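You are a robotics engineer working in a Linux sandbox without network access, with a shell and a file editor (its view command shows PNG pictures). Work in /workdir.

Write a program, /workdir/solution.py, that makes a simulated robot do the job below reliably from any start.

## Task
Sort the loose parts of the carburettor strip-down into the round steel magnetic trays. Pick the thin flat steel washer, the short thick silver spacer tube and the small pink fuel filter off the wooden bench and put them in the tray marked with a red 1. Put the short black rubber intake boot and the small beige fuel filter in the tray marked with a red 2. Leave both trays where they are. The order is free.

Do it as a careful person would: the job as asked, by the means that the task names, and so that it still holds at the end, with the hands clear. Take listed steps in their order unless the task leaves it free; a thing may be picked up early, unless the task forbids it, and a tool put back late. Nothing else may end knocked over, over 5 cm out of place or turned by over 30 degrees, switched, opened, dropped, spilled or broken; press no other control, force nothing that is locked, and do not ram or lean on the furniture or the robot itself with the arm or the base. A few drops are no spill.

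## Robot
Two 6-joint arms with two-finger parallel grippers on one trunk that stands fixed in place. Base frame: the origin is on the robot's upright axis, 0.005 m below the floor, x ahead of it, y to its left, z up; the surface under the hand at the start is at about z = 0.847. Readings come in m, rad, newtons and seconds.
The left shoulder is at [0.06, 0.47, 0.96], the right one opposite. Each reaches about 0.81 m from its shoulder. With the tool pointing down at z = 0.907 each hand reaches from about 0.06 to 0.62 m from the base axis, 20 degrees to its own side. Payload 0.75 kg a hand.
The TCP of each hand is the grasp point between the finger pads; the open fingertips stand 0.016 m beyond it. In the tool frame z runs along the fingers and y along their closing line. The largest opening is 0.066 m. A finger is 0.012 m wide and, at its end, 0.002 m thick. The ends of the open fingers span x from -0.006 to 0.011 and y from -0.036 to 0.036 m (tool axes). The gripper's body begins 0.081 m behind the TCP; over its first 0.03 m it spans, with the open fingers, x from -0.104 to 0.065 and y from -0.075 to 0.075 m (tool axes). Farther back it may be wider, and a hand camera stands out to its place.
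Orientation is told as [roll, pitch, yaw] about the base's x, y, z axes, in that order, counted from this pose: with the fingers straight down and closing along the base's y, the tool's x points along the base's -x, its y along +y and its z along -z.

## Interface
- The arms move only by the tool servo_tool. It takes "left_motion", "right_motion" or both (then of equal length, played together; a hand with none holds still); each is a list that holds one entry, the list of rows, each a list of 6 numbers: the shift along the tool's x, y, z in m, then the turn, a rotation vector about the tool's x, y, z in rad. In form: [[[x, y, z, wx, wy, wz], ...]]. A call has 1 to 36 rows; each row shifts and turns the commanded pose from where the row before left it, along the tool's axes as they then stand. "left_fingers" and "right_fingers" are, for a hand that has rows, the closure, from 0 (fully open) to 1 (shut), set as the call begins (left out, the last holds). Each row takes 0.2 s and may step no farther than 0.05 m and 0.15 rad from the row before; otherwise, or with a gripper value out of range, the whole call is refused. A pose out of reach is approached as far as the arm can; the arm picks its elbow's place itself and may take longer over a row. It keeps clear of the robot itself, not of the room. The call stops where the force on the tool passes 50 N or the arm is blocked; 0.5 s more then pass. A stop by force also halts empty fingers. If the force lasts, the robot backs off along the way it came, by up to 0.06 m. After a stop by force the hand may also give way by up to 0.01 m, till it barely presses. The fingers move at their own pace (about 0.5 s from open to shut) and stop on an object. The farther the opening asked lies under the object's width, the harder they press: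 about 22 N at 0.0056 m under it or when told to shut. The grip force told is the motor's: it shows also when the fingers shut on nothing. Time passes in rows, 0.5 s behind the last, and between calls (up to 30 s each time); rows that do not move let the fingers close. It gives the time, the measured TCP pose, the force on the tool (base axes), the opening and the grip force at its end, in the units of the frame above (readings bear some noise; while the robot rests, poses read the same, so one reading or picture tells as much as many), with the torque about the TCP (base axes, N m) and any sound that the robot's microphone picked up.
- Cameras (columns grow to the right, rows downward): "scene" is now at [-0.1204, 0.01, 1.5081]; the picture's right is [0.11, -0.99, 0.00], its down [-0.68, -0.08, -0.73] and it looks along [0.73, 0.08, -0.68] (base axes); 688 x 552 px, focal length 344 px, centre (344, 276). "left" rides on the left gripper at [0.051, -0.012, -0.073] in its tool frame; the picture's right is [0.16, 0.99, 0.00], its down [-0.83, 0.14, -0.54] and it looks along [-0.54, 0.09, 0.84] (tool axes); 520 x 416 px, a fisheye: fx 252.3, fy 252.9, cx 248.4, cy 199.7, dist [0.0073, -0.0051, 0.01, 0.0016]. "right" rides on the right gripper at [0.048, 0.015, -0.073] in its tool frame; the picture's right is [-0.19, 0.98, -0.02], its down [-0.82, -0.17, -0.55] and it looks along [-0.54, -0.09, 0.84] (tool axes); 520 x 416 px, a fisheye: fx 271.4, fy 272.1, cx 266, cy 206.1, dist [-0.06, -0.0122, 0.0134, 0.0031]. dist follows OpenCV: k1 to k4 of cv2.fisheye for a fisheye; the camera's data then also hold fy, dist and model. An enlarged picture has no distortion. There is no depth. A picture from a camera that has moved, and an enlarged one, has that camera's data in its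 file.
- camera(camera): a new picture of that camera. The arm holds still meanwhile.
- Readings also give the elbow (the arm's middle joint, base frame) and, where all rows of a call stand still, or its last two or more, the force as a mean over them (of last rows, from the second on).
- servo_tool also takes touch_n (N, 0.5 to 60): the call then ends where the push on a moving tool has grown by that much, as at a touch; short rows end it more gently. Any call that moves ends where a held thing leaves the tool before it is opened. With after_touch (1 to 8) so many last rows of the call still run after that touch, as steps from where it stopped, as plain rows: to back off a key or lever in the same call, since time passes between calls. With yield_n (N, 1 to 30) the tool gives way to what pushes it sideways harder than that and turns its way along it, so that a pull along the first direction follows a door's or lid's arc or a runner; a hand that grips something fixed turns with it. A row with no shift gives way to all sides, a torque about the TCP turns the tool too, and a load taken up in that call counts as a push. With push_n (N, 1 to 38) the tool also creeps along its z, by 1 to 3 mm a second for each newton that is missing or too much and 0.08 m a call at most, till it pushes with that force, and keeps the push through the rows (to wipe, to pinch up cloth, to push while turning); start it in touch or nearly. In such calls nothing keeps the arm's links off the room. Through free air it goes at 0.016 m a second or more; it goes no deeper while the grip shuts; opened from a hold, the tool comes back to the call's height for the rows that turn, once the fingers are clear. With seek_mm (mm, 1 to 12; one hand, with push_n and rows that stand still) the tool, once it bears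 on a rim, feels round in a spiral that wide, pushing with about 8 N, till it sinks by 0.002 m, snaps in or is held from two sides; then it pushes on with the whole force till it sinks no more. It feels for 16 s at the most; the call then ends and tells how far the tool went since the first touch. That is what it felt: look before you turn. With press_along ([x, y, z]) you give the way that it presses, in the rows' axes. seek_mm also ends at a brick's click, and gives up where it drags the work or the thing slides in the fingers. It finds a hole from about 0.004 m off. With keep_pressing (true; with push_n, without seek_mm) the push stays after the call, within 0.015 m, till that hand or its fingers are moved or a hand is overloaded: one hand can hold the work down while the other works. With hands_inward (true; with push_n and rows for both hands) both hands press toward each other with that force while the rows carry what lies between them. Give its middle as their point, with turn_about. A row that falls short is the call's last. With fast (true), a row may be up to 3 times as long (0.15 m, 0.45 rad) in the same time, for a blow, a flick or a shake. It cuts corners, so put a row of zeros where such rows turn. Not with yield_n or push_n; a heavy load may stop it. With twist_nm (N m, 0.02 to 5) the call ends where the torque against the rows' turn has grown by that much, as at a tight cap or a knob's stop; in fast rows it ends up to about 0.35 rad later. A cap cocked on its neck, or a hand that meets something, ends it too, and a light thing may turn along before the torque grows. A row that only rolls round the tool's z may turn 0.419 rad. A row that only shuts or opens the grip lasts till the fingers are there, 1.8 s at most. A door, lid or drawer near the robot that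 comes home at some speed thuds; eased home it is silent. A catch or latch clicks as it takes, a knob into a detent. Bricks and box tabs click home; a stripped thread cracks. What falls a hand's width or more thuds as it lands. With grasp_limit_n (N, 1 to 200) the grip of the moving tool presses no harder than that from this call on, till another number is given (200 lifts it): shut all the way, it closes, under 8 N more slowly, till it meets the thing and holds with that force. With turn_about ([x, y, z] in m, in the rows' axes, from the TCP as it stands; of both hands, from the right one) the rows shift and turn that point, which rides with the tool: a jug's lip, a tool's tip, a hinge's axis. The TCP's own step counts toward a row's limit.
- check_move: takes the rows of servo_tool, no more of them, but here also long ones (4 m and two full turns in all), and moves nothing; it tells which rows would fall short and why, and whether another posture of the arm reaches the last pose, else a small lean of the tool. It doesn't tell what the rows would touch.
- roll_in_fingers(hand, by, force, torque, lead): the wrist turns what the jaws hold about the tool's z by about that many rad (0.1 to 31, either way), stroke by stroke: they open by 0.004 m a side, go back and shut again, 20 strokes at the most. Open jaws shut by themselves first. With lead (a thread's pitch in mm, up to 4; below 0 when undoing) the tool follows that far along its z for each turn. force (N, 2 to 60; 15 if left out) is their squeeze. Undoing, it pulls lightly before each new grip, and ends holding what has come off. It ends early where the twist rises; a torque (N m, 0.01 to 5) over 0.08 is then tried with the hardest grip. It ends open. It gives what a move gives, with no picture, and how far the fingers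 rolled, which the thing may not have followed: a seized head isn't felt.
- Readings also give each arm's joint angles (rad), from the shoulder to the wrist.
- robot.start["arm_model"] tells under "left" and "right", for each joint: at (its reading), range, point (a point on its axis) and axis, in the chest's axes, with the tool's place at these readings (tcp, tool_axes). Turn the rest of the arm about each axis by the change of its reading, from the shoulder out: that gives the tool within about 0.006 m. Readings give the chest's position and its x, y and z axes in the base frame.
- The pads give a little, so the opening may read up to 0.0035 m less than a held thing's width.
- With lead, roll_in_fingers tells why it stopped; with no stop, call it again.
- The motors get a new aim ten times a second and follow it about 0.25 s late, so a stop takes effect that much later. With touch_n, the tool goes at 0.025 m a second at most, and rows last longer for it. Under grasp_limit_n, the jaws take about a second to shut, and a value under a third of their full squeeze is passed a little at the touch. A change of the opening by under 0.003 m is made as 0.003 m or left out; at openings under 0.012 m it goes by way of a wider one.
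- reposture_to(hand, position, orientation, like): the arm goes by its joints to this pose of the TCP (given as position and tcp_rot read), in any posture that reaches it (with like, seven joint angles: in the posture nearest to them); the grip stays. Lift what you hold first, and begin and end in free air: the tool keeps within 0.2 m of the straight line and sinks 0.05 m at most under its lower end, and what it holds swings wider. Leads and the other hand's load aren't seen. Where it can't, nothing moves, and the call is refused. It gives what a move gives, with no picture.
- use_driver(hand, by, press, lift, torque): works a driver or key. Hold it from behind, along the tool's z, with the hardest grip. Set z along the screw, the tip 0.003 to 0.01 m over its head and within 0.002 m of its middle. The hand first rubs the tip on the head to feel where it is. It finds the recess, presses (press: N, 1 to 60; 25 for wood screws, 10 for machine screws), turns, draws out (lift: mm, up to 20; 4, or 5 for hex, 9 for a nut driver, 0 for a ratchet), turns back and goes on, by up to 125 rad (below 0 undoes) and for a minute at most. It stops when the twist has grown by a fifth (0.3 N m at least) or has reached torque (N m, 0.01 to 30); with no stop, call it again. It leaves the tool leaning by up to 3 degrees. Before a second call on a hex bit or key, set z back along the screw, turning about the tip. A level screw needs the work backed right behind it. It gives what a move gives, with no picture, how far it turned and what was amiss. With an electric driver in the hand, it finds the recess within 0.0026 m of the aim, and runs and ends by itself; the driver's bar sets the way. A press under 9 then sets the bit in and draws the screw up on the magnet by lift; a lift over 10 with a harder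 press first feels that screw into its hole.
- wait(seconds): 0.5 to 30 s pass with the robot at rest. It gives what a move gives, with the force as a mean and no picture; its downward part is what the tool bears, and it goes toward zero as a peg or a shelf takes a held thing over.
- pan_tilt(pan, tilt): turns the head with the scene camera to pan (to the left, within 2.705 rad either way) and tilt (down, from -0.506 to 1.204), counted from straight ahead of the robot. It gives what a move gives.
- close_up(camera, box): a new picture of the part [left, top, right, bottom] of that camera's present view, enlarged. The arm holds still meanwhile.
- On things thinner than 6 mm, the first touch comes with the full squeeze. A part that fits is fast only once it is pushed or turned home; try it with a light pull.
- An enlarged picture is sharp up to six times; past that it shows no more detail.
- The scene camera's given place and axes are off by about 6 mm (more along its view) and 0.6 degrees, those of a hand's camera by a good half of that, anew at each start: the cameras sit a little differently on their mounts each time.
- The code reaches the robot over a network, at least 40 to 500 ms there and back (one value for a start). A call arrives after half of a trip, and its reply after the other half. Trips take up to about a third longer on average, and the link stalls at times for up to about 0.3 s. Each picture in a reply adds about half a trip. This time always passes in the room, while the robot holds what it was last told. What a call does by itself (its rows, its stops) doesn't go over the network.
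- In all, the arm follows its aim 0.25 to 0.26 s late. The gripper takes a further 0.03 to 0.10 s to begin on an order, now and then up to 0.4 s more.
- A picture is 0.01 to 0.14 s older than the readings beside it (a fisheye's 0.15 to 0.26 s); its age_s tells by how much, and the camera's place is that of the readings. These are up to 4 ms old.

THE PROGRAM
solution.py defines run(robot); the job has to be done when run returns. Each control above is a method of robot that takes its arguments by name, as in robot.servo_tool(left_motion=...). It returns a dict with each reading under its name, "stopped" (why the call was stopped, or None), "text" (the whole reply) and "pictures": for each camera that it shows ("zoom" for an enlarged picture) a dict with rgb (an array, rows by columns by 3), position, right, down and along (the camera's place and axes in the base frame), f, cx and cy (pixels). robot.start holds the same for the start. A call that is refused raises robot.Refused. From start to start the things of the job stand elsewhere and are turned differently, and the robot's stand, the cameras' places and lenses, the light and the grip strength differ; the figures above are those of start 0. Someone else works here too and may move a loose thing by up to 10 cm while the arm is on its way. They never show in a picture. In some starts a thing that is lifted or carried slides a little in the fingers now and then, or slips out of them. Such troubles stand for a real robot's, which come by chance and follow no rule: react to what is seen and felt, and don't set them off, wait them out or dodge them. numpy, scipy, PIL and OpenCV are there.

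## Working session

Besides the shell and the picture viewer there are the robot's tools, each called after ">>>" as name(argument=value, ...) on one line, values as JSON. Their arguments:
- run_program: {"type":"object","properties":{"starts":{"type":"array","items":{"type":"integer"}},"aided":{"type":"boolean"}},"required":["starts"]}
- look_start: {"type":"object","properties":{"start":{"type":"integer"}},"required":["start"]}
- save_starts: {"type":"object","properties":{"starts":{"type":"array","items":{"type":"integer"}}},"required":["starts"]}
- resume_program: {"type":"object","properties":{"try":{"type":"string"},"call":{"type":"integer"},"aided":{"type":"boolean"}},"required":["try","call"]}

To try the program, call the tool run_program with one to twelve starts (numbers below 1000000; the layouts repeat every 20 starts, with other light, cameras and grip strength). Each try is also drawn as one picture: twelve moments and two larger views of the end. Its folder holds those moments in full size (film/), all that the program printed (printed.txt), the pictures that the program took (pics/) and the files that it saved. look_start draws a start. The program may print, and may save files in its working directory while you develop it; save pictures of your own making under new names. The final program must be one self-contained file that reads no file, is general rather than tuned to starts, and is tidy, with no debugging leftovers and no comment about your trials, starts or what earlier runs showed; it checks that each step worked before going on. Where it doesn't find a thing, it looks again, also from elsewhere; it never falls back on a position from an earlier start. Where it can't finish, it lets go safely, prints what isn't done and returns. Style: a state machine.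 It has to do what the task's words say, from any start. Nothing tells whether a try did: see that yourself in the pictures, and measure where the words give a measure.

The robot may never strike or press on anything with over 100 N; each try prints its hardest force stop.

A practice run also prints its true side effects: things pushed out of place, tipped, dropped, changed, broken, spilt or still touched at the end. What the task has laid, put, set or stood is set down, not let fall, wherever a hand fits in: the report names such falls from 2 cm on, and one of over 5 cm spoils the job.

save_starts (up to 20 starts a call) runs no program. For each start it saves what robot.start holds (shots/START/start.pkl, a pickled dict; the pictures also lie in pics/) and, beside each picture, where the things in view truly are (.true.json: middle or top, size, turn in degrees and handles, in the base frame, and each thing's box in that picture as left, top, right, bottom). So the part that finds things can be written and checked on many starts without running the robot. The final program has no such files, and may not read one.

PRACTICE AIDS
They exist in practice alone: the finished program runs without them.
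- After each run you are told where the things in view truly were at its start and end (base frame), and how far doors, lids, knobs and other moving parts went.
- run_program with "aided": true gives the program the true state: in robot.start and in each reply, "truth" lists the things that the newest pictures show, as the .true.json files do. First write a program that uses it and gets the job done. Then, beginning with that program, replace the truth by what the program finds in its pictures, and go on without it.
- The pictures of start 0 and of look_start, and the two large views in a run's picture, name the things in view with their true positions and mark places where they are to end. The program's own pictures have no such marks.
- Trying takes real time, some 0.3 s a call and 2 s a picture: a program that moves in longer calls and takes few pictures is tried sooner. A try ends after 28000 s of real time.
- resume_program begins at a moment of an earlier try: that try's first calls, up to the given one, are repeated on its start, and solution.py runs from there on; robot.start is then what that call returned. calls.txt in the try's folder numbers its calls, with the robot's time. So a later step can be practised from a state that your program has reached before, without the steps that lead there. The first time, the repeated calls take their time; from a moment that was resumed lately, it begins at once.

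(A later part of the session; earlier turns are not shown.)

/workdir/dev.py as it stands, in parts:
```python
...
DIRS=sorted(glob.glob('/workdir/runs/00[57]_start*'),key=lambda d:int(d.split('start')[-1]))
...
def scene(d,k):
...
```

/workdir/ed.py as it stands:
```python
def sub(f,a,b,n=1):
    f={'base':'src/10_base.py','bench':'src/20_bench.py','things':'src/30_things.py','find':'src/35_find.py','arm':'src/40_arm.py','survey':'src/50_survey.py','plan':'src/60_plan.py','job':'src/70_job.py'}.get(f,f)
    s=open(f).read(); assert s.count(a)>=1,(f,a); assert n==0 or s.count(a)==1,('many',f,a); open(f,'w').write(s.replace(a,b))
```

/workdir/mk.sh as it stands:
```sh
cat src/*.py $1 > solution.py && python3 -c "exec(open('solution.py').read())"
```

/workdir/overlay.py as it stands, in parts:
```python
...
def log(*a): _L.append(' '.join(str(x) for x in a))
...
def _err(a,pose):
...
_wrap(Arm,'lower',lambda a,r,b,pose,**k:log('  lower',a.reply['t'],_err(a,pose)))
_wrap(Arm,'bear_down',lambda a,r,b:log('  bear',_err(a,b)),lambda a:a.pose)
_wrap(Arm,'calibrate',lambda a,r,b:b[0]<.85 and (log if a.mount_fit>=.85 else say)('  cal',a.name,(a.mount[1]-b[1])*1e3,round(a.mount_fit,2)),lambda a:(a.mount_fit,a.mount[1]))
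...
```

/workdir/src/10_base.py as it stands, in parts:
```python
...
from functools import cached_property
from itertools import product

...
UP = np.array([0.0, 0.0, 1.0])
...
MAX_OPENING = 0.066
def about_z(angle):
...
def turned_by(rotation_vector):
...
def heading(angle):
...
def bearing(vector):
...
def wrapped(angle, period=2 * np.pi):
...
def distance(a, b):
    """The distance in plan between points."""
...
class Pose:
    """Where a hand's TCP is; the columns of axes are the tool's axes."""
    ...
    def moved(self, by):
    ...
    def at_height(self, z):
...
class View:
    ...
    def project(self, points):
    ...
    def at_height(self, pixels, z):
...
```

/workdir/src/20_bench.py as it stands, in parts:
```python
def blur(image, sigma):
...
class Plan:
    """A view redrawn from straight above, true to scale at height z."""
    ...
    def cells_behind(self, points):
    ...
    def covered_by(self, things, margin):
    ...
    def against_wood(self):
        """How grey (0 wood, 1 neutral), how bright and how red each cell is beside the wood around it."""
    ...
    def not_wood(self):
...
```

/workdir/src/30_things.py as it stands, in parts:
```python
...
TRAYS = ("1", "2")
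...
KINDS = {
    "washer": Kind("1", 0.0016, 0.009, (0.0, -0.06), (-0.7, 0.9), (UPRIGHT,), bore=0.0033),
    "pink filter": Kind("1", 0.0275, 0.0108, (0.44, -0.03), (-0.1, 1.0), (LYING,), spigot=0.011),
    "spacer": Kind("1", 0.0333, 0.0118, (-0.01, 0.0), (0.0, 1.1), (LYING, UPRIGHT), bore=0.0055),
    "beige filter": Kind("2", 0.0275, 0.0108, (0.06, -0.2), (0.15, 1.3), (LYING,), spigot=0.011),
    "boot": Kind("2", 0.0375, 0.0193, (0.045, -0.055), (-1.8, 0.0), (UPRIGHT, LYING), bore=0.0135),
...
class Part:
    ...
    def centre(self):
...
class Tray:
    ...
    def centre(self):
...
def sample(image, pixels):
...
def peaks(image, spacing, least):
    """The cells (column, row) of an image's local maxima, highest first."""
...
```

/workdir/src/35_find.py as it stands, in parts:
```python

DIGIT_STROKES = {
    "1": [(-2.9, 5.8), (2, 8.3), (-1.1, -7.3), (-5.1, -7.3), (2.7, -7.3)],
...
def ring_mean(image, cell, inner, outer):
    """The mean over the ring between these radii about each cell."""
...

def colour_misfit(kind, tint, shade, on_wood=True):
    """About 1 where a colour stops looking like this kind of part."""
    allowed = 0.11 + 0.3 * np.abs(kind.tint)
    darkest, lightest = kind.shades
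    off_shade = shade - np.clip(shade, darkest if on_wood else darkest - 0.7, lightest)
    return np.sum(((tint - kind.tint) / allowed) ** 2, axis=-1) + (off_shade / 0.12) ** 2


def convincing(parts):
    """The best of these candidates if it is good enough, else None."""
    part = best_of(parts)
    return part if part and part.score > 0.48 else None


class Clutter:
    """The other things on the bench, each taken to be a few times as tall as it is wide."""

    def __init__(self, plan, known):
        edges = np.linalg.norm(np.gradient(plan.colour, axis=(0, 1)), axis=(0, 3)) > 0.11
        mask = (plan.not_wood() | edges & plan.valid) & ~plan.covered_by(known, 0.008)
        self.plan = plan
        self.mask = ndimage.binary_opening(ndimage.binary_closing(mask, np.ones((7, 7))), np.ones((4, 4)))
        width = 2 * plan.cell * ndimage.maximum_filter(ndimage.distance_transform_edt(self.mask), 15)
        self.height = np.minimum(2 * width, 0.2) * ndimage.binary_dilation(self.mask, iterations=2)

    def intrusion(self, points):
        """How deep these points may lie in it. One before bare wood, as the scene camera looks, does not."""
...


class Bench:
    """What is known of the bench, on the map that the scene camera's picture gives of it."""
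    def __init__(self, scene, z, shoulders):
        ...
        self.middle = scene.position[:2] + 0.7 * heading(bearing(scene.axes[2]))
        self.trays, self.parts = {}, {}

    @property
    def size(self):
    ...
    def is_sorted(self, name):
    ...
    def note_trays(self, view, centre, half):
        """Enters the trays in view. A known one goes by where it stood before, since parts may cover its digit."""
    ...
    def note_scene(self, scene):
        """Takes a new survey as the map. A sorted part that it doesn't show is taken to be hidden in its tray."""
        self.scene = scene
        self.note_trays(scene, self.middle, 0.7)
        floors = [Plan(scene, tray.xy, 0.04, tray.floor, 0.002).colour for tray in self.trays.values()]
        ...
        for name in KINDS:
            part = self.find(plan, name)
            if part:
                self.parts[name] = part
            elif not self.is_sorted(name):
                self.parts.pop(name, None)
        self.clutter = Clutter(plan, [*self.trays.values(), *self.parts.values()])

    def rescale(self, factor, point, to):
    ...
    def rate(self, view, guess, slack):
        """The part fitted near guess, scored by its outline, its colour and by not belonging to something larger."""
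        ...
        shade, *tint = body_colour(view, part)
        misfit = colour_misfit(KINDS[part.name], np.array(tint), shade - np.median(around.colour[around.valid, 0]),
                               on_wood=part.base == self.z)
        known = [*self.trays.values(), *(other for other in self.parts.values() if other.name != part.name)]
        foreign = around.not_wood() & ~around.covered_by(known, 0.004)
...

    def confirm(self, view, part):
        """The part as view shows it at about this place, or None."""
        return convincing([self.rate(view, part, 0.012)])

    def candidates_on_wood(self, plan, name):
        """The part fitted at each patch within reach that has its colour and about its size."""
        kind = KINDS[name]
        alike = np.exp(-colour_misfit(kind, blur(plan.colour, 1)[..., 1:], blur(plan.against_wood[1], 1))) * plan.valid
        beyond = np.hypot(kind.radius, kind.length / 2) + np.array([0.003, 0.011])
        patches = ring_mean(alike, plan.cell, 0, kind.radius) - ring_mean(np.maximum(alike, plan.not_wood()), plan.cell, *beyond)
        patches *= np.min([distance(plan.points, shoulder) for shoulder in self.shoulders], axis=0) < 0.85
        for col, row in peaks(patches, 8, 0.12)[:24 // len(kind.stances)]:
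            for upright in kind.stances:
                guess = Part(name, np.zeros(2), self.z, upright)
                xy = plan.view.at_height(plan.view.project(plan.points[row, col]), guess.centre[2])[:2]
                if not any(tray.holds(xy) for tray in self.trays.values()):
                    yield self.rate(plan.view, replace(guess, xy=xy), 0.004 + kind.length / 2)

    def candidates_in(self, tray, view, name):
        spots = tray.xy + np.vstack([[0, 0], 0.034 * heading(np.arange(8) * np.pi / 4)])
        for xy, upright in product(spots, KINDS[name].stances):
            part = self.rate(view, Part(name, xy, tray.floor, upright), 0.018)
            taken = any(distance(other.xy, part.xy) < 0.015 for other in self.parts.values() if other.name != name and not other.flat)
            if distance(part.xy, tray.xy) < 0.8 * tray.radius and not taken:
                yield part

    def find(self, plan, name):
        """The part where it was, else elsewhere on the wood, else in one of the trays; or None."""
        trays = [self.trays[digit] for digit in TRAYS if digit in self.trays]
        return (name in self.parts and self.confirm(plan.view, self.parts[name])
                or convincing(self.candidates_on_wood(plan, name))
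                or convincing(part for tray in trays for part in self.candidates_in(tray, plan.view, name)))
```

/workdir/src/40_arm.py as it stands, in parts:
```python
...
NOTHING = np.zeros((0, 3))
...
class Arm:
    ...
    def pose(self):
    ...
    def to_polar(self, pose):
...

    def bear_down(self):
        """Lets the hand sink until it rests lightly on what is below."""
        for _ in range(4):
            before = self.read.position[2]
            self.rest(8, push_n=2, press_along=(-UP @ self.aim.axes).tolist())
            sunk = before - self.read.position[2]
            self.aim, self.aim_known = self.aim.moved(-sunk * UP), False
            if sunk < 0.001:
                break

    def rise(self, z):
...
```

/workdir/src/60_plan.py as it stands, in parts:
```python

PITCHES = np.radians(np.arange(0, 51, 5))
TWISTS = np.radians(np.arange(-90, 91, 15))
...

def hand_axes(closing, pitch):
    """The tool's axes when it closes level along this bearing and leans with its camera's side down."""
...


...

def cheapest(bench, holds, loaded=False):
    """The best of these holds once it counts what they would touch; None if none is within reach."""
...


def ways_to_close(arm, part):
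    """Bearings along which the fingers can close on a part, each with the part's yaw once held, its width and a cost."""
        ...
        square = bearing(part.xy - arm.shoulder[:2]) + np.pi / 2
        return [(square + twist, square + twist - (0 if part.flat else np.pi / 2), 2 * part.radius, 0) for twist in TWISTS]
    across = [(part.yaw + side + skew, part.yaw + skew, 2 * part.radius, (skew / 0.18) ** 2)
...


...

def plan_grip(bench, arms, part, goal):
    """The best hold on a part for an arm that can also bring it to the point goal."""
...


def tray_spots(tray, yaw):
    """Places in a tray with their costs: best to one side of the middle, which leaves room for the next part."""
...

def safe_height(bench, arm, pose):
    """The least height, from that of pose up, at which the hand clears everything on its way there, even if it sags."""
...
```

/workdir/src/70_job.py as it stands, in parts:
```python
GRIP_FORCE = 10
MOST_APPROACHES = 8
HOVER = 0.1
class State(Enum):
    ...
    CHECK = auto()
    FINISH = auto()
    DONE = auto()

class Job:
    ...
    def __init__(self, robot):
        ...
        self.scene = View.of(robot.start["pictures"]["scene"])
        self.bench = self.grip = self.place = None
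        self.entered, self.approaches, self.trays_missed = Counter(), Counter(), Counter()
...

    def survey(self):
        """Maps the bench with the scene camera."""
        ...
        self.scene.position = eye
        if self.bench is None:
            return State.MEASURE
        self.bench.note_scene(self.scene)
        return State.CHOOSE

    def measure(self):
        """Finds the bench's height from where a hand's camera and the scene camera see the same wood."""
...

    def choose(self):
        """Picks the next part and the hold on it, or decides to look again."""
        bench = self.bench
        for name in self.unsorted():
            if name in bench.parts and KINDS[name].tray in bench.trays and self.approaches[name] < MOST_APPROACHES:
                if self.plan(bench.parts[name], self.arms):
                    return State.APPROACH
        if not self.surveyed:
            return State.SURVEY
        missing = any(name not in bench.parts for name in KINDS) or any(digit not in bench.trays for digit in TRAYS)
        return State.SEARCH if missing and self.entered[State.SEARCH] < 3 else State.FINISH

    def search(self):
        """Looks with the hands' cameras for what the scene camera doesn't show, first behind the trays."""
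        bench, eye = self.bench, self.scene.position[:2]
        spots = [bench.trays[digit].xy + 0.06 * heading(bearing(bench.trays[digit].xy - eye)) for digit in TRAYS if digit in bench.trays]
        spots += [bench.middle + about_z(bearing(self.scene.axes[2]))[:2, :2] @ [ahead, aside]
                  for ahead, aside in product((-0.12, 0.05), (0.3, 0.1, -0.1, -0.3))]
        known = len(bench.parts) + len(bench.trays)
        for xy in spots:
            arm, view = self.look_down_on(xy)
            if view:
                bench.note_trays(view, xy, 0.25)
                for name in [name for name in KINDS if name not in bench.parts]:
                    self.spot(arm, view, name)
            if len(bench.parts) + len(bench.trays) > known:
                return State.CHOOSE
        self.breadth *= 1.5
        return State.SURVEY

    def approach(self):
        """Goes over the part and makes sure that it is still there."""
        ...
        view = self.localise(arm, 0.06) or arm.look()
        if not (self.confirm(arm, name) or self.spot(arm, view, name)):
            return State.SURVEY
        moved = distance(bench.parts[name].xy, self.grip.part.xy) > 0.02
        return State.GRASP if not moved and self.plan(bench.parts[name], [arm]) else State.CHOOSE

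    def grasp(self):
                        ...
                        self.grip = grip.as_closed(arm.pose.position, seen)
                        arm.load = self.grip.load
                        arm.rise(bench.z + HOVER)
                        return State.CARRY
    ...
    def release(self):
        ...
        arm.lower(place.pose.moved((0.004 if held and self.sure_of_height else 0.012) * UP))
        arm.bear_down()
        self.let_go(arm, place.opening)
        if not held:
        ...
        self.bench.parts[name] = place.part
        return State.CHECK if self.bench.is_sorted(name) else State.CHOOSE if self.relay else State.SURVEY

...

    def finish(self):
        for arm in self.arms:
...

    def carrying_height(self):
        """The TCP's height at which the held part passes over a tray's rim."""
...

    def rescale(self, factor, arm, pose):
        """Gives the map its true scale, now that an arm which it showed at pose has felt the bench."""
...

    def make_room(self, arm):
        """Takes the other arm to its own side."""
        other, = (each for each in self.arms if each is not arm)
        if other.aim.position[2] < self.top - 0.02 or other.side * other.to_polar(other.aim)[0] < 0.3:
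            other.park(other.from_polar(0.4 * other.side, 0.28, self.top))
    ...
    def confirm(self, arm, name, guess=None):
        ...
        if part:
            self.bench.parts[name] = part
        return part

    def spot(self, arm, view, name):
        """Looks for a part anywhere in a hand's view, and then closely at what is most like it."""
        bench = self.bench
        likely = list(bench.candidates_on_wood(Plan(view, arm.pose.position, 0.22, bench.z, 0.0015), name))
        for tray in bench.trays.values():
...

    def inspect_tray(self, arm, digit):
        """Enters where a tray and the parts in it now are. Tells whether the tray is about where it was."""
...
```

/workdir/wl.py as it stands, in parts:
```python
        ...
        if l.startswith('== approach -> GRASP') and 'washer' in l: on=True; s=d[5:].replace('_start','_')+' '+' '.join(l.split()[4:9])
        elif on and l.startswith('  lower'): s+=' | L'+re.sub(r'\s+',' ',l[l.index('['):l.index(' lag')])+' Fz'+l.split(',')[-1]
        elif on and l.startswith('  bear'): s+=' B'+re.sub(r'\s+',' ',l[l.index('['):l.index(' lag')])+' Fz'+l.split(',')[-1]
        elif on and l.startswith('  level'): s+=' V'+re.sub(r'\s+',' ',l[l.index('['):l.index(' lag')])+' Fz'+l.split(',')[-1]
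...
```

```bash
cd /workdir; cp -r src src_012; python3 - <<'E'
from ed import sub
import re
# ---- finding
sub('find','''def colour_misfit(kind, tint, shade, on_wood=True):
    """About 1 where a colour stops looking like this kind of part."""''','''def colour_misfit(kind, tint, shade, gloom=0.0):
    """About 1 where a colour stops looking like this kind of part, which a shadow may darken by gloom."""''')
sub('find','darkest if on_wood else darkest - 0.7, lightest','darkest - gloom, lightest')
sub('find','part.score > 0.48 else None','part.score > SURE else None')
sub('find','''DIGIT_STROKES = {''','''SURE, FAINT = 0.48, 0.33
DIGIT_STROKES = {''')
sub('find','''    def intrusion(self, points):''','''    def is_bare(self, point):
        return sample(np.float32(self.plan.valid & ~self.mask), self.plan.cells_behind([point]))[0] > 0.5

    def intrusion(self, points):''')
sub('find','''        self.trays, self.parts = {}, {}
''','''        self.trays, self.parts, self.clutter = {}, {}, None
        self.doubtful, self.refuted = [], []
''')
sub('find','''"""Takes a new survey as the map. A sorted part that it doesn't show is taken to be hidden in its tray."""
        self.scene = scene
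''','''"""Takes a new survey as the map."""
        self.scene, self.doubtful = scene, []
''')
sub('find','''            part = self.find(plan, name)
            if part:
                self.parts[name] = part
            elif not self.is_sorted(name):
                self.parts.pop(name, None)
        self.clutter = Clutter(plan, [*self.trays.values(), *self.parts.values()])
''','''            self.note_part(plan, name)
        self.clutter = Clutter(plan, [*self.trays.values(), *self.parts.values()])

    def note_part(self, plan, name):
        """Enters a part from a survey. This sees poorly into trays: a part has left one only if it shows on once bare wood."""
        known = self.parts.pop(name, None)
        if known and known.base > self.z:
            part = convincing(each for each in self.candidates_on_wood(plan, name) if self.clutter.is_bare(each.centre)) or known
        else:
            part = known and self.confirm(plan.view, known)
        if not part:
            candidates = likeliest(self.candidates_on_wood(plan, name))
            part = convincing(candidates)
            self.doubtful += [] if part else candidates
        if part:
            self.parts[name] = part

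    def refute(self, name):
        """Notes that a part is not where it was thought to be."""
        self.refuted.append(self.parts.pop(name))
''')
sub('find','''class Clutter:''','''def likeliest(parts):
    return sorted((part for part in parts if part.score > FAINT), key=lambda part: -part.score)[:3]


class Clutter:''')
sub('find','''        misfit = colour_misfit(KINDS[part.name], np.array(tint), shade - np.median(around.colour[around.valid, 0]),
                               on_wood=part.base == self.z)
''','''        gloom = 0.3 * (view is not self.scene) + 0.4 * (part.base > self.z)
        misfit = colour_misfit(KINDS[part.name], np.array(tint), shade - np.median(around.colour[around.valid, 0]), gloom)
''')
s=open('src/35_find.py').read()
s=s[:s.index('    def confirm(self, view, part):')]+'''    def confirm(self, view, part):
        """The part as view shows it at about this place, or None. A faint outline will do just where a clear one lay."""
        seen = self.rate(view, part, 0.012)
        unmoved = distance(seen.xy, part.xy) < 0.004 and (part.upright or abs(wrapped(seen.yaw - part.yaw, np.pi)) < 0.2)
        if unmoved and seen.score > FAINT and not part.flat:
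            seen = replace(seen, score=max(seen.score, part.score))
        return convincing([seen])

    def may_be(self, part):
        """False where another part lies, or where a hand has twice looked for this one in vain."""
        taken = any(distance(other.xy, part.xy) < 0.015 for other in self.parts.values() if other.name != part.name and not other.flat)
        return not taken and sum(other.name == part.name and distance(other.xy, part.xy) < 0.01 for other in self.refuted) < 2

    def candidates_on_wood(self, plan, name):
        """The part fitted at each patch within reach that has its colour and about its size."""
        kind = KINDS[name]
        alike = np.exp(-colour_misfit(kind, blur(plan.colour, 1)[..., 1:], blur(plan.against_wood[1], 1))) * plan.valid
        beyond = np.hypot(kind.radius, kind.length / 2) + np.array([0.003, 0.011])
        patches = ring_mean(alike, plan.cell, 0, kind.radius) - ring_mean(np.maximum(alike, plan.not_wood()), plan.cell, *beyond)
        patches *= np.min([distance(plan.points, shoulder) for shoulder in self.shoulders], axis=0) < 0.85
        patches *= ~plan.covered_by(self.trays.values(), 0.002)
        for (col, row), upright in product(peaks(patches, 8, 0.12)[:24 // len(kind.stances)], kind.stances):
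            guess = Part(name, np.zeros(2), self.z, upright)
            xy = plan.view.at_height(plan.view.project(plan.points[row, col]), guess.centre[2])[:2]
            part = self.rate(plan.view, replace(guess, xy=xy), 0.004 + kind.length / 2)
            if self.may_be(part):
                yield part

    def candidates_in(self, tray, view, name):
        spots = tray.xy + np.vstack([[0, 0], 0.034 * heading(np.arange(8) * np.pi / 4)])
        for xy, upright in product(spots, KINDS[name].stances):
            part = self.rate(view, Part(name, xy, tray.floor, upright), 0.018)
            if distance(part.xy, tray.xy) < 0.8 * tray.radius and self.may_be(part):
                yield part
'''
open('src/35_find.py','w').write(s)

# ---- arm
sub('arm','''    def bear_down(self):
        """Lets the hand sink until it rests lightly on what is below."""
        for _ in range(4):
            before = self.read.position[2]
            self.rest(8, push_n=2, press_along=(-UP @ self.aim.axes).tolist())
            sunk = before - self.read.position[2]
            self.aim, self.aim_known = self.aim.moved(-sunk * UP), False
            if sunk < 0.001:
                break
''','''    def bear_down(self, force=2, level=False):
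        """Lets the hand sink until it rests lightly on what is below; with level, on both fingertips."""
        roll = 0
        for _ in range(6):
            before = self.read.position[2]
            aim = Pose(self.aim.position, self.aim.axes @ turned_by([roll, 0, 0]))
            self.follow([aim] * 8, push_n=force, press_along=(-UP @ aim.axes).tolist())
            sunk, roll = before - self.read.position[2], level * self.pose.axes[2, 1]
            self.aim, self.aim_known = self.aim.moved(-sunk * UP), False
            if sunk < 0.001 and abs(roll) < 0.007:
                break
''')
E
grep -n "rest(" src/*.py | head -20; grep -n "path += " -B6 src/40_arm.py | head -20
```

```text
src/40_arm.py:214:    def rest(self, rows=2, **options):
src/40_arm.py:228:            self.rest(3, opening=0.04)
src/50_survey.py:32:    def interest(self, heights, breadth):
src/70_job.py:44:        interest = survey.interest([self.bench.z] if self.bench else [0.83, 0.99], self.breadth)
src/70_job.py:121:                    arm.rest(6, opening=0, grasp_limit_n=GRIP_FORCE)
src/70_job.py:229:                arm.rest(6)
src/70_job.py:239:        arm.rest(4, opening=opening)
src/70_job.py:263:            arm.rest(opening=MAX_OPENING)
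124-        path = [self.aim]
125-        for aim in aims:
126-            start, end = self.to_polar(path[-1]), self.to_polar(aim)
127-            coarse = [self.from_polar(*polar) for polar in np.linspace(start, end, 7)]
128-            strides = np.linalg.norm(rows_along(coarse).reshape(-1, 2, 3), axis=-1) / [step, 0.13]
129-            count = int(6 * strides.max()) + 1
130:            path += [self.from_polar(*polar) for polar in np.linspace(start, end, count + 1)[1:]]
```

```bash
cd /workdir; python3 - <<'E'
from ed import sub
s=open('src/60_plan.py').read()
a=s.index('def cheapest('); b=s.index('def ways_to_close')
s=s[:a]+'''def by_cost(holds):
    return sorted((hold for hold in holds if np.isfinite(hold.cost)), key=lambda hold: hold.cost)


def ranked(bench, holds, loaded=False):
    """The holds within reach, best first once it counts what they would touch."""
    rated = []
    for hold in by_cost(holds)[:400]:
        while rated and rated[0].cost <= hold.cost:
            yield rated.pop(0)
        cost = clash(bench, hold.pose, hold.opening, hold.part.base, hold.part.name, hold.load if loaded else NOTHING)
        rated = by_cost([*rated, replace(hold, cost=hold.cost + cost)])
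    yield from rated


'''+s[b:]
a=s.index('def plan_grip('); b=s.index('def tray_spots')
s=s[:a]+'''def grips(arm, part, goal):
    """The ways for an arm to take a part, with a cost that counts the stretch to the point goal."""
    goal = goal + 0.012 * np.append(heading(bearing(arm.shoulder - goal)), 0)
    at_goal = np.array([strain(arm, pose) for pose in reach_over(arm, goal)])
    for pitch, (closing, yaw, width, cost) in product(PITCHES, ways_to_close(arm, part)):
        axes = hand_axes(closing, pitch)
        pose = Pose(part.centre - axes @ grip_point(part, pitch), axes)
        cost += strain(arm, pose) + np.min(at_goal + tilt_cost(part, PITCHES - pitch)) + part.flat * (pitch / 0.2) ** 2
        for play, tight in ((0.008, 0), (0.004, 2)):
            yield Hold(arm, pose, replace(part, yaw=yaw), width, play, cost + tight)


def plan_grip(bench, arms, part, target):
    """The best hold on a part from which it can also be set down well at target; or None."""
    tried = {}
    for grip in ranked(bench, [grip for arm in arms for grip in grips(arm, part, target.middle + 0.02 * UP)]):
        if len(tried) == 8 or any(other.cost <= grip.cost for other in tried.values()):
            break
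        manner = (grip.arm.name, grip.width, round(grip.pitch / 0.16))
        if manner not in tried:
            place = plan_release(bench, grip, target)
            tried[manner] = replace(grip, cost=grip.cost + max(0, place.cost - 8) if place else np.inf)
    return next(iter(by_cost(tried.values())), None)


'''+s[b:]
a=s.index('def tray_spots('); b=s.index('def safe_height')
s=s[:a]+'''def plan_release(bench, grip, target):
    """The best hold for setting a held part down at target; or None."""
    arm, load, floor, holds = grip.arm, grip.load, target.middle[2], []
    for pitch, closing in product(PITCHES, bearing(target.middle - arm.shoulder) + np.pi / 2 + TWISTS):
        axes, yaw = hand_axes(closing, pitch), grip.part.yaw + closing - grip.closing
        lowest = np.min(np.concatenate([load, FINGER]) @ axes[2])
        for xy, cost in target.spots(yaw):
            pose = Pose(np.append(xy - axes[:2] @ load.mean(axis=0), floor - lowest), axes)
            cost += strain(arm, pose) + tilt_cost(grip.part, pitch - grip.pitch)
            holds.append(Hold(arm, pose, replace(grip.part, xy=xy, base=floor, yaw=yaw, score=0), grip.width, 0.003, cost))
    return next(ranked(bench, holds, loaded=True), None)


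'''+s[b:]
s=s.replace('''def hand_axes(''','''class InTray:
    """A tray as a target. A part goes best to one side of the middle, which leaves room for the next."""

    OFFSETS = {(0, 0.018): 0, (0.012, 0.018): 0.6, (-0.012, 0.018): 0.6, (0, 0.024): 1, (0, 0.008): 2,
               (0.018, 0.024): 2.5, (-0.018, 0.024): 2.5, (0.024, 0): 3}

    def __init__(self, tray):
        self.middle = np.append(tray.xy, tray.floor)

    def spots(self, yaw):
        """The places, with their costs, for a part that lies along yaw."""
        return [(self.middle[:2] + side * about_z(yaw)[:2, :2] @ offset, cost)
                for side, (offset, cost) in product((-1, 1), self.OFFSETS.items())]


class HandOver:
    """The bench between the things on it as a target, for one arm to leave a part there and the taker to fetch it."""

    def __init__(self, bench, arms, taker):
        places = [thing.xy for thing in (*bench.parts.values(), *bench.trays.values())]
        points = [np.append(xy, bench.z) for pair in combinations(places, 2) for xy in np.linspace(*pair, 7)[1:-1]]
        rated = [(sum(min(strain(arm, pose) for pose in reach_over(arm, point)) for arm in arms), point)
                 for point in points if all(distance(point, tray.xy) > tray.radius + 0.04 for tray in bench.trays.values())]
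        self.rated = sorted(rated, key=lambda spot: spot[0])[:20] or [(np.inf, points[0])]
        self.middle, self.taker = self.rated[0][1], taker

    def spots(self, yaw):
        """The places, with their costs, for a part that lies along yaw."""
        return [(point[:2], cost + (wrapped(yaw - bearing(point - self.taker.shoulder), np.pi) / 0.6) ** 2) for cost, point in self.rated]


def hand_axes(''',1)
s=s.replace('2 * part.radius, 0) for twist in TWISTS]','2 * part.radius, part.flat * (twist / 0.7) ** 2)\n                for twist in TWISTS]')
open('src/60_plan.py','w').write(s)
sub('base','from itertools import product','from itertools import combinations, product')

# ---- job
sub('job','MOST_APPROACHES = 8','MOST_APPROACHES = 12')
sub('job','''    FINISH = auto()
''','''    RECOVER = auto()
    FINISH = auto()
''')
s=open('src/70_job.py').read()
def swap(start,end,new):
    global s
    a=s.index(start); b=s.index(end,a); s=s[:a]+new+s[b:]
swap('        self.bench = self.grip = self.place = None','    def survey','''        self.bench = self.grip = self.place = self.hand_over = None
        self.entered, self.approaches, self.lifts, self.trays_missed = (Counter() for _ in range(4))
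        self.surveyed = self.scaled = self.sure_of_height = False
        self.breadth, self.leads = 0.35, []

    def run(self):
        state = State.SURVEY
        while state is not State.DONE:
            self.entered[state] += 1
            try:
                state = getattr(self, state.name.lower())()
            except self.robot.Refused as refusal:
                print(f"A call was refused in {state.name}: {refusal}")
                state = State.RECOVER if self.entered[State.RECOVER] < 5 else State.DONE
        for name in self.unsorted():
            print(f"Not done: the {name} is not known to be in tray {KINDS[name].tray}.")

''')
swap('''        if self.bench is None:
            return State.MEASURE''','    def measure','''        return self.take_stock() if self.bench else State.MEASURE

''')
s=s.replace('''                self.bench.note_scene(self.scene)
                return State.CHOOSE
''','''                return self.take_stock()
''')
swap('    def choose','    def approach','''    def choose(self):
        """Picks the next part and the hold on it, or decides to look again, and more widely."""
        bench = self.bench
        missing = any(name not in bench.parts for name in KINDS) or any(digit not in bench.trays for digit in TRAYS)
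        if missing and self.leads:
            return State.SEARCH
        if any(self.wants_moving(name) and self.plan(bench.parts[name], self.arms) for name in KINDS):
            return State.APPROACH
        if not self.surveyed:
            return State.SURVEY
        if not missing or self.breadth > 0.7:
            return State.FINISH
        ahead = about_z(bearing(self.scene.axes[2]))[:2, :2]
        self.leads = [bench.middle + ahead @ offset for offset in product((-0.12, 0.05), (0.3, 0.1, -0.1, -0.3))]
        self.breadth, self.surveyed = 1.5 * self.breadth, False
        return State.SEARCH

    def search(self):
        """Looks with a hand's camera at the next place where something that is missing may be."""
        xy = self.leads.pop(0)
        arm, view = self.look_down_on(xy)
        if view:
            if any(digit not in self.bench.trays for digit in TRAYS):
                self.bench.note_trays(view, xy, 0.25)
            for name in [name for name in KINDS if name not in self.bench.parts]:
                self.spot(arm, view, name)
        return State.CHOOSE

''')
s=s.replace('''self.spot(arm, view, name)):
            return State.SURVEY
''','''self.spot(arm, view, name)):
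            bench.refute(name)
            return State.SURVEY
''')
s=s.replace('''                        arm.load = self.grip.load
''','''                        self.lifts[part.name] += 1
                        arm.load = self.grip.load
''')
s=s.replace('State.CHOOSE if self.relay else','State.CHOOSE if self.hand_over else')
swap('    def finish','    def carrying_height','''    def recover(self):
        """Sets down what a hand holds, so that the job can be taken up afresh."""
        for arm in self.arms:
            if len(arm.load):
                arm.bear_down()
                self.let_go(arm, self.grip.opening)
        return State.SURVEY if self.entered[State.RECOVER] < 4 else State.FINISH

    def finish(self):
        for arm in self.arms:
            arm.follow([arm.aim.at_height(self.top)], opening=MAX_OPENING)
        return State.DONE

    def take_stock(self):
        """Enters the newest survey. What it lacks may be one of its doubtful finds, or lie in or behind a tray."""
        bench, eye = self.bench, self.scene.position[:2]
        bench.note_scene(self.scene)
        self.leads = [part.xy for part in bench.doubtful]
        self.leads += [tray.xy + 0.04 * heading(bearing(tray.xy - eye)) for _, tray in sorted(bench.trays.items())]
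        return State.CHOOSE

    def unsorted(self):
        return [name for name in KINDS if not (self.bench and self.bench.is_sorted(name))]

    def wants_moving(self, name):
        """True for a part outside its tray, and once more for one that has come to rest on the tray's wall."""
        part, tray = self.bench.parts.get(name), self.bench.trays.get(KINDS[name].tray)
        if not part or not tray or self.approaches[name] >= MOST_APPROACHES:
            return False
        on_wall = distance(part.xy, tray.xy) > 0.53 * tray.radius and not part.flat
        return not tray.holds(part.xy) or on_wall and self.approaches[name] < 4

    def plan(self, part, arms):
        """Plans the hold on a part. If no arm reaches both it and its tray, it is first laid where the other can take it."""
        bench = self.bench
        self.grip, self.hand_over = plan_grip(bench, arms, part, InTray(bench.trays[KINDS[part.name].tray])), None
        if bench.is_sorted(part.name):
            return self.grip is not None and self.grip.cost < 30
        for arm in arms:
            if not self.grip:
                self.hand_over = HandOver(bench, self.arms, self.other(arm))
                self.grip = plan_grip(bench, [arm], part, self.hand_over)
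        return self.grip is not None

    def plan_place(self):
        """Where to set the held part down; back where it was if nowhere else will do."""
        tray = self.bench.trays[KINDS[self.grip.part.name].tray]
        return plan_release(self.bench, self.grip, self.hand_over or InTray(tray)) or self.grip

''')
swap('''        arm.bear_down()
        early''','    def rescale','''        arm.bear_down(min(2 + self.approaches[self.grip.part.name], 6), level=True)
        early = arm.pose.position[2] - pose.position[2]
        if located and not self.scaled and abs(early) < 0.012:
            self.rescale(1 - early / camera, arm, pose)
            return abs(early) < 0.005
        return early < 0.012

''')
s=s.replace('''    def make_room(self, arm):
        """Takes the other arm to its own side."""
        other, = (each for each in self.arms if each is not arm)
''','''    def other(self, arm):
        return next(each for each in self.arms if each is not arm)

    def make_room(self, arm):
        """Takes the other arm to its own side."""
        other = self.other(arm)
''')
swap('''        likely = list(bench.candidates_on_wood''','    def inspect_tray','''        candidates = list(bench.candidates_on_wood(Plan(view, arm.pose.position, 0.22, bench.z, 0.0015), name))
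        for tray in bench.trays.values():
            if self.approaches[name] and distance(tray.xy, arm.pose.position) < 0.12:
                candidates += bench.candidates_in(tray, view, name)
        return any(self.confirm(arm, name, replace(guess, score=0)) for guess in likeliest(candidates))

''')
s=s.replace('if self.approaches[name] and distance(tray.xy','if self.lifts[name] and distance(tray.xy')
open('src/70_job.py','w').write(s)
E
cat > t25.py <<'E'
# offline plan simulation
from dev import *
import os
from multiprocessing import Pool
class R: pass
def _hold(h):
    p=h.arm.to_polar(h.pose); return f"{h.arm.name[0]}p{np.degrees(h.pitch):.0f}t{np.degrees(p[5]):.0f}{'E' if h.width>2*h.part.radius+1e-6 else ''}c{h.cost:.0f}"
def job(d):
    D=load(d); v=D['view']; z=D['h']; r=R(); r.start=pickle.load(open(f"shots/{D['name']}/start.pkl",'rb'))
    J=Job(r); B=J.bench=Bench(v,z,[a.shoulder for a in J.arms]); B.note_scene(v); o=D['name']; t0=time.time()
    for n in KINDS:
        for k in range(3):
            if not J.wants_moving(n): break
            if not J.plan(B.parts[n],J.arms): o+=f' | {n[:4]} NONE'; break
            B.parts.pop(n); p=J.plan_place(); B.parts[n]=p.part
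            o+=f" | {n[:4]}{' RELAY' if J.hand_over else ''} {_hold(J.grip)}>{_hold(p)[1:]}"
    return o+f' {time.time()-t0:.0f}s'
for o in Pool(2).imap(job,[d for d in DIRS if not sys.argv[1:] or d.split('start')[-1] in sys.argv[1:]]): print(o)
E
python3 t25.py
```

```text
0 | wash lp10t0c1>p10t0c0 | pink lp5t78c2>p15t2c1 | spac lp25t-22Ec7>p20t48Ec3 | beig rp15t-15c1>p20t-15c1 | boot rp20t0c2>p20t14c4 4s
1 | wash lp5t-0c2>p15t0c1 | pink lp25t18c2>p25t-2c2 | spac lp10t-48c2>p20t19c3 | beig rp35t-43c6>p35t-2c2 | boot rp30t-0c3>p30t-15c4 2s
2 | wash lp0t-0c0>p0t-0c0 | pink lp35t-2Ec12>p25t-0Ec1 | spac lp0t29c0>p5t3c5 | beig lp15t-78c3>p25t16c2 | boot lp25t-0c2>p25t3c5 4s
4 | wash rp0t-0c0>p0t-0c0 | pink rp50t28c9>p40t3c3 | spac rp25t-48c4>p20t-20c2 | beig rp15t37c1>p20t15c1 | boot rp20t0c1>p20t-14c3 3s
5 | wash lp0t-0c0>p0t-0c0 | pink lp0t88c2>p0t2c1 | spac lp10t-31c1>p5t-34c2 | beig lp50t15c18>p45t0c12 | boot lp50t41c67>p50t2c63 4s
6 | wash lp5t0c1>p15t0c1 | pink lp15t-81c4>p20t19c2 | spac lp25t21Ec6>p25t-3Ec6 | beig rp35t-57c9>p40t-2c3 | boot rp35t-0c4>p35t-16c6 4s
7 0s
8 | wash lp5t0c1>p10t0c0 | pink lp25t33c2>p20t-2c1 | spac lp5t-75c2>p10t3c2 | beig rp30t30c6>p40t2c5 | boot rp45t-0c7>p45t-22c8 3s
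9 | wash lp5t-0c1>p10t0c0 | pink lp5t-46c1>p10t-2c1 | spac lp5t67c1>p15t19c2 | beig rp30t-76c7>p40t-2c5 | boot rp40t-0c6>p40t-16c7 3s
10 | wash lp0t-60c13>p15t-0c2 | pink lp10t89c3>p20t2c2 | spac lp10t48c1>p20t-19c2 | beig rp5t-62c2>p5t2c0 | boot rp0t0c0>p0t57c1 3s
11 | wash lp5t0c1>p5t-0c0 | pink lp25t29c2>p20t3c1 | spac lp35t-55c7>p20t-4c3 | beig RELAY rp25t-76c6>p25t46c5 | beig lp30t-29c21>p45t0c13 | boot lp50t0c68>p50t-2c64 5s
12 | wash lp20t0c7>p20t-0c1 | pink lp50t-40c13>p40t2c3 | spac lp15t24c2>p25t-20c3 | beig rp40t-41c8>p45t-2c7 | boot rp45t-0c8>p45t3c8 2s
13 | wash lp25t72c15>p20t-0c1 | spac lp0t-80c1>p0t-12c1 | beig lp25t-12Ec15>p20t-0Ec1 | boot lp15t-0c1>p15t34c6 3s
14 | wash lp0t15c1>p0t-0c0 | pink lp10t78c4>p5t-29c0 | spac lp0t23c0>p5t28c1 | beig rp25t-49c7>p40t-2c6 | boot rp40t-0c6>p40t2c7 3s
16 | wash rp0t0c0>p0t-0c0 | pink rp25t-21c2>p15t38c1 | spac rp0t85c2>p10t-21c2 2s
17 | wash lp10t0c3>p20t0c2 | pink lp30t-63c6>p30t2c2 | spac lp25t-32c2>p25t-3c3 | beig rp30t67c7>p40t2c6 | boot rp40t-0c7>p40t16c8 2s
```

```bash
cd /workdir; python3 - <<'E'
from ed import sub
sub('find','''        mask = (plan.not_wood() | edges & plan.valid) & ~plan.covered_by(known, 0.008)
        self.plan = plan
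        self.mask = ndimage.binary_opening(ndimage.binary_closing(mask, np.ones((7, 7))), np.ones((4, 4)))
        width = 2 * plan.cell *''','''        self.plan, self.mask = plan, plan.not_wood() | edges & plan.valid
        self.leave_out(known)

    def leave_out(self, things):
        mask = self.mask & ~self.plan.covered_by(things, 0.008)
        self.mask = ndimage.binary_opening(ndimage.binary_closing(mask, np.ones((7, 7))), np.ones((4, 4)))
        width = 2 * self.plan.cell *''')
sub('job','''            self.bench.parts[name] = part
        return part
''','''            self.bench.parts[name] = part
            self.bench.clutter.leave_out([part])
        return part
''')
sub('plan','np.arange(0, 51, 5)','np.arange(0, 61, 5)')
sub('t25.py','''{_hold(p)[1:]}"''','''{_hold(p)[1:]}"+(str(np.round((p.part.xy-B.trays[KINDS[n].tray].xy)@about_z(p.arm.to_polar(p.pose)[0])[:2,:2]*1e3))+f' s{strain(p.arm,p.pose):.0f} d{distance(p.arm.shoulder,B.trays[KINDS[n].tray].xy):.3f}' if sys.argv[1:] else '')''')
E
python3 t25.py 5 11 12 17; grep -E "^== (carry|check|app)" runs/011_start5/log.txt | tail -6; python3 -c "
import pickle;s=pickle.load(open('shots/5/start.pkl','rb'));print(s['arm_model']['left']['range'])"
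```

```text
5 | wash lp0t-0c0>p0t-0c0[-18.   0.] s0 d0.464 | pink lp0t88c2>p0t2c1[ 13. -18.] s0 d0.464 | spac lp10t-31c1>p5t-34c2[ 0. 22.] s0 d0.464 | beig lp55t16c16>p45t0c12[-24.  -0.] s7 d0.730 | boot lp60t43c27>p60t-22c22[ 9. 22.] s10 d0.730 6s
11 | wash lp5t0c1>p5t-0c0[18.  0.] s0 d0.431 | pink lp25t29c2>p20t3c1[-11. -19.] s1 d0.431 | spac lp35t-55c7>p20t-4c3[ 2. 24.] s1 d0.431 | beig rp40t-82c29>p60t-2c20[ 1. 24.] s10 d0.758 | boot lp55t0c22>p60t22c18[  9. -22.] s11 d0.735 7s
12 | wash lp20t0c7>p20t-0c1[-18.  -0.] s1 d0.602 | pink lp50t-40c13>p40t2c3[ 13. -18.] s2 d0.602 | spac lp15t24c2>p25t-20c3[-5. 21.] s1 d0.602 | beig rp40t-41c8>p45t-2c7[ 1. 18.] s5 d0.705 | boot rp45t-0c8>p45t3c8[-17. -25.] s4 d0.705 3s
17 | wash lp10t0c3>p20t0c2[-18.   0.] s1 d0.622 | pink lp30t-63c6>p30t2c2[  1. -18.] s1 d0.622 | spac lp25t-32c2>p25t-3c3[ 1. 24.] s1 d0.622 | beig rp30t67c7>p40t2c6[  1. -18.] s5 d0.704 | boot rp40t-0c7>p40t16c8[-7. 23.] s5 d0.704 2s
== approach -> GRASP l beige filter p50 tw15 r0.551 w24+8 c13.1
== carry -> RELEASE l beige filter p45 tw0 r0.562 w24+3 c10.4 opening 0.0223
== check -> CHOOSE 0.62 moved 5
== approach -> GRASP l boot p50 tw41 r0.393 w42+8 c12.5
== carry -> RELEASE l boot p50 tw-3 r0.580 w42+3 c51.7 opening 0.0325
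== check -> CHOOSE 0.70 moved 4
[[-3.05433, 3.05433], [-1.81514, 1.22173], [0.0, 0.0], [0.03491, 3.10669], [-3.05433, 3.05433], [-1.8326, 2.19911], [-3.05433, 3.05433]]
```

```bash
cd /workdir; python3 - <<'E'
from ed import sub
sub('overlay.py',"lambda a,r,b:log('  bear',_err(a,b)),lambda a:a.pose)","lambda a,r,b,*x,**k:log('  bear',_err(a,b),f'roll{np.degrees(a.pose.axes[2,1]):.1f}'),lambda a,*x,**k:a.pose)")
sub('wl.py',"+' Fz'+l.split(',')[-1]\n        elif on and l.startswith('  level')","+' Fz'+l.split(',')[-1]\n        elif on and l.startswith('  level')")
E
sh mk.sh overlay.py
```

```text
(no output)
```

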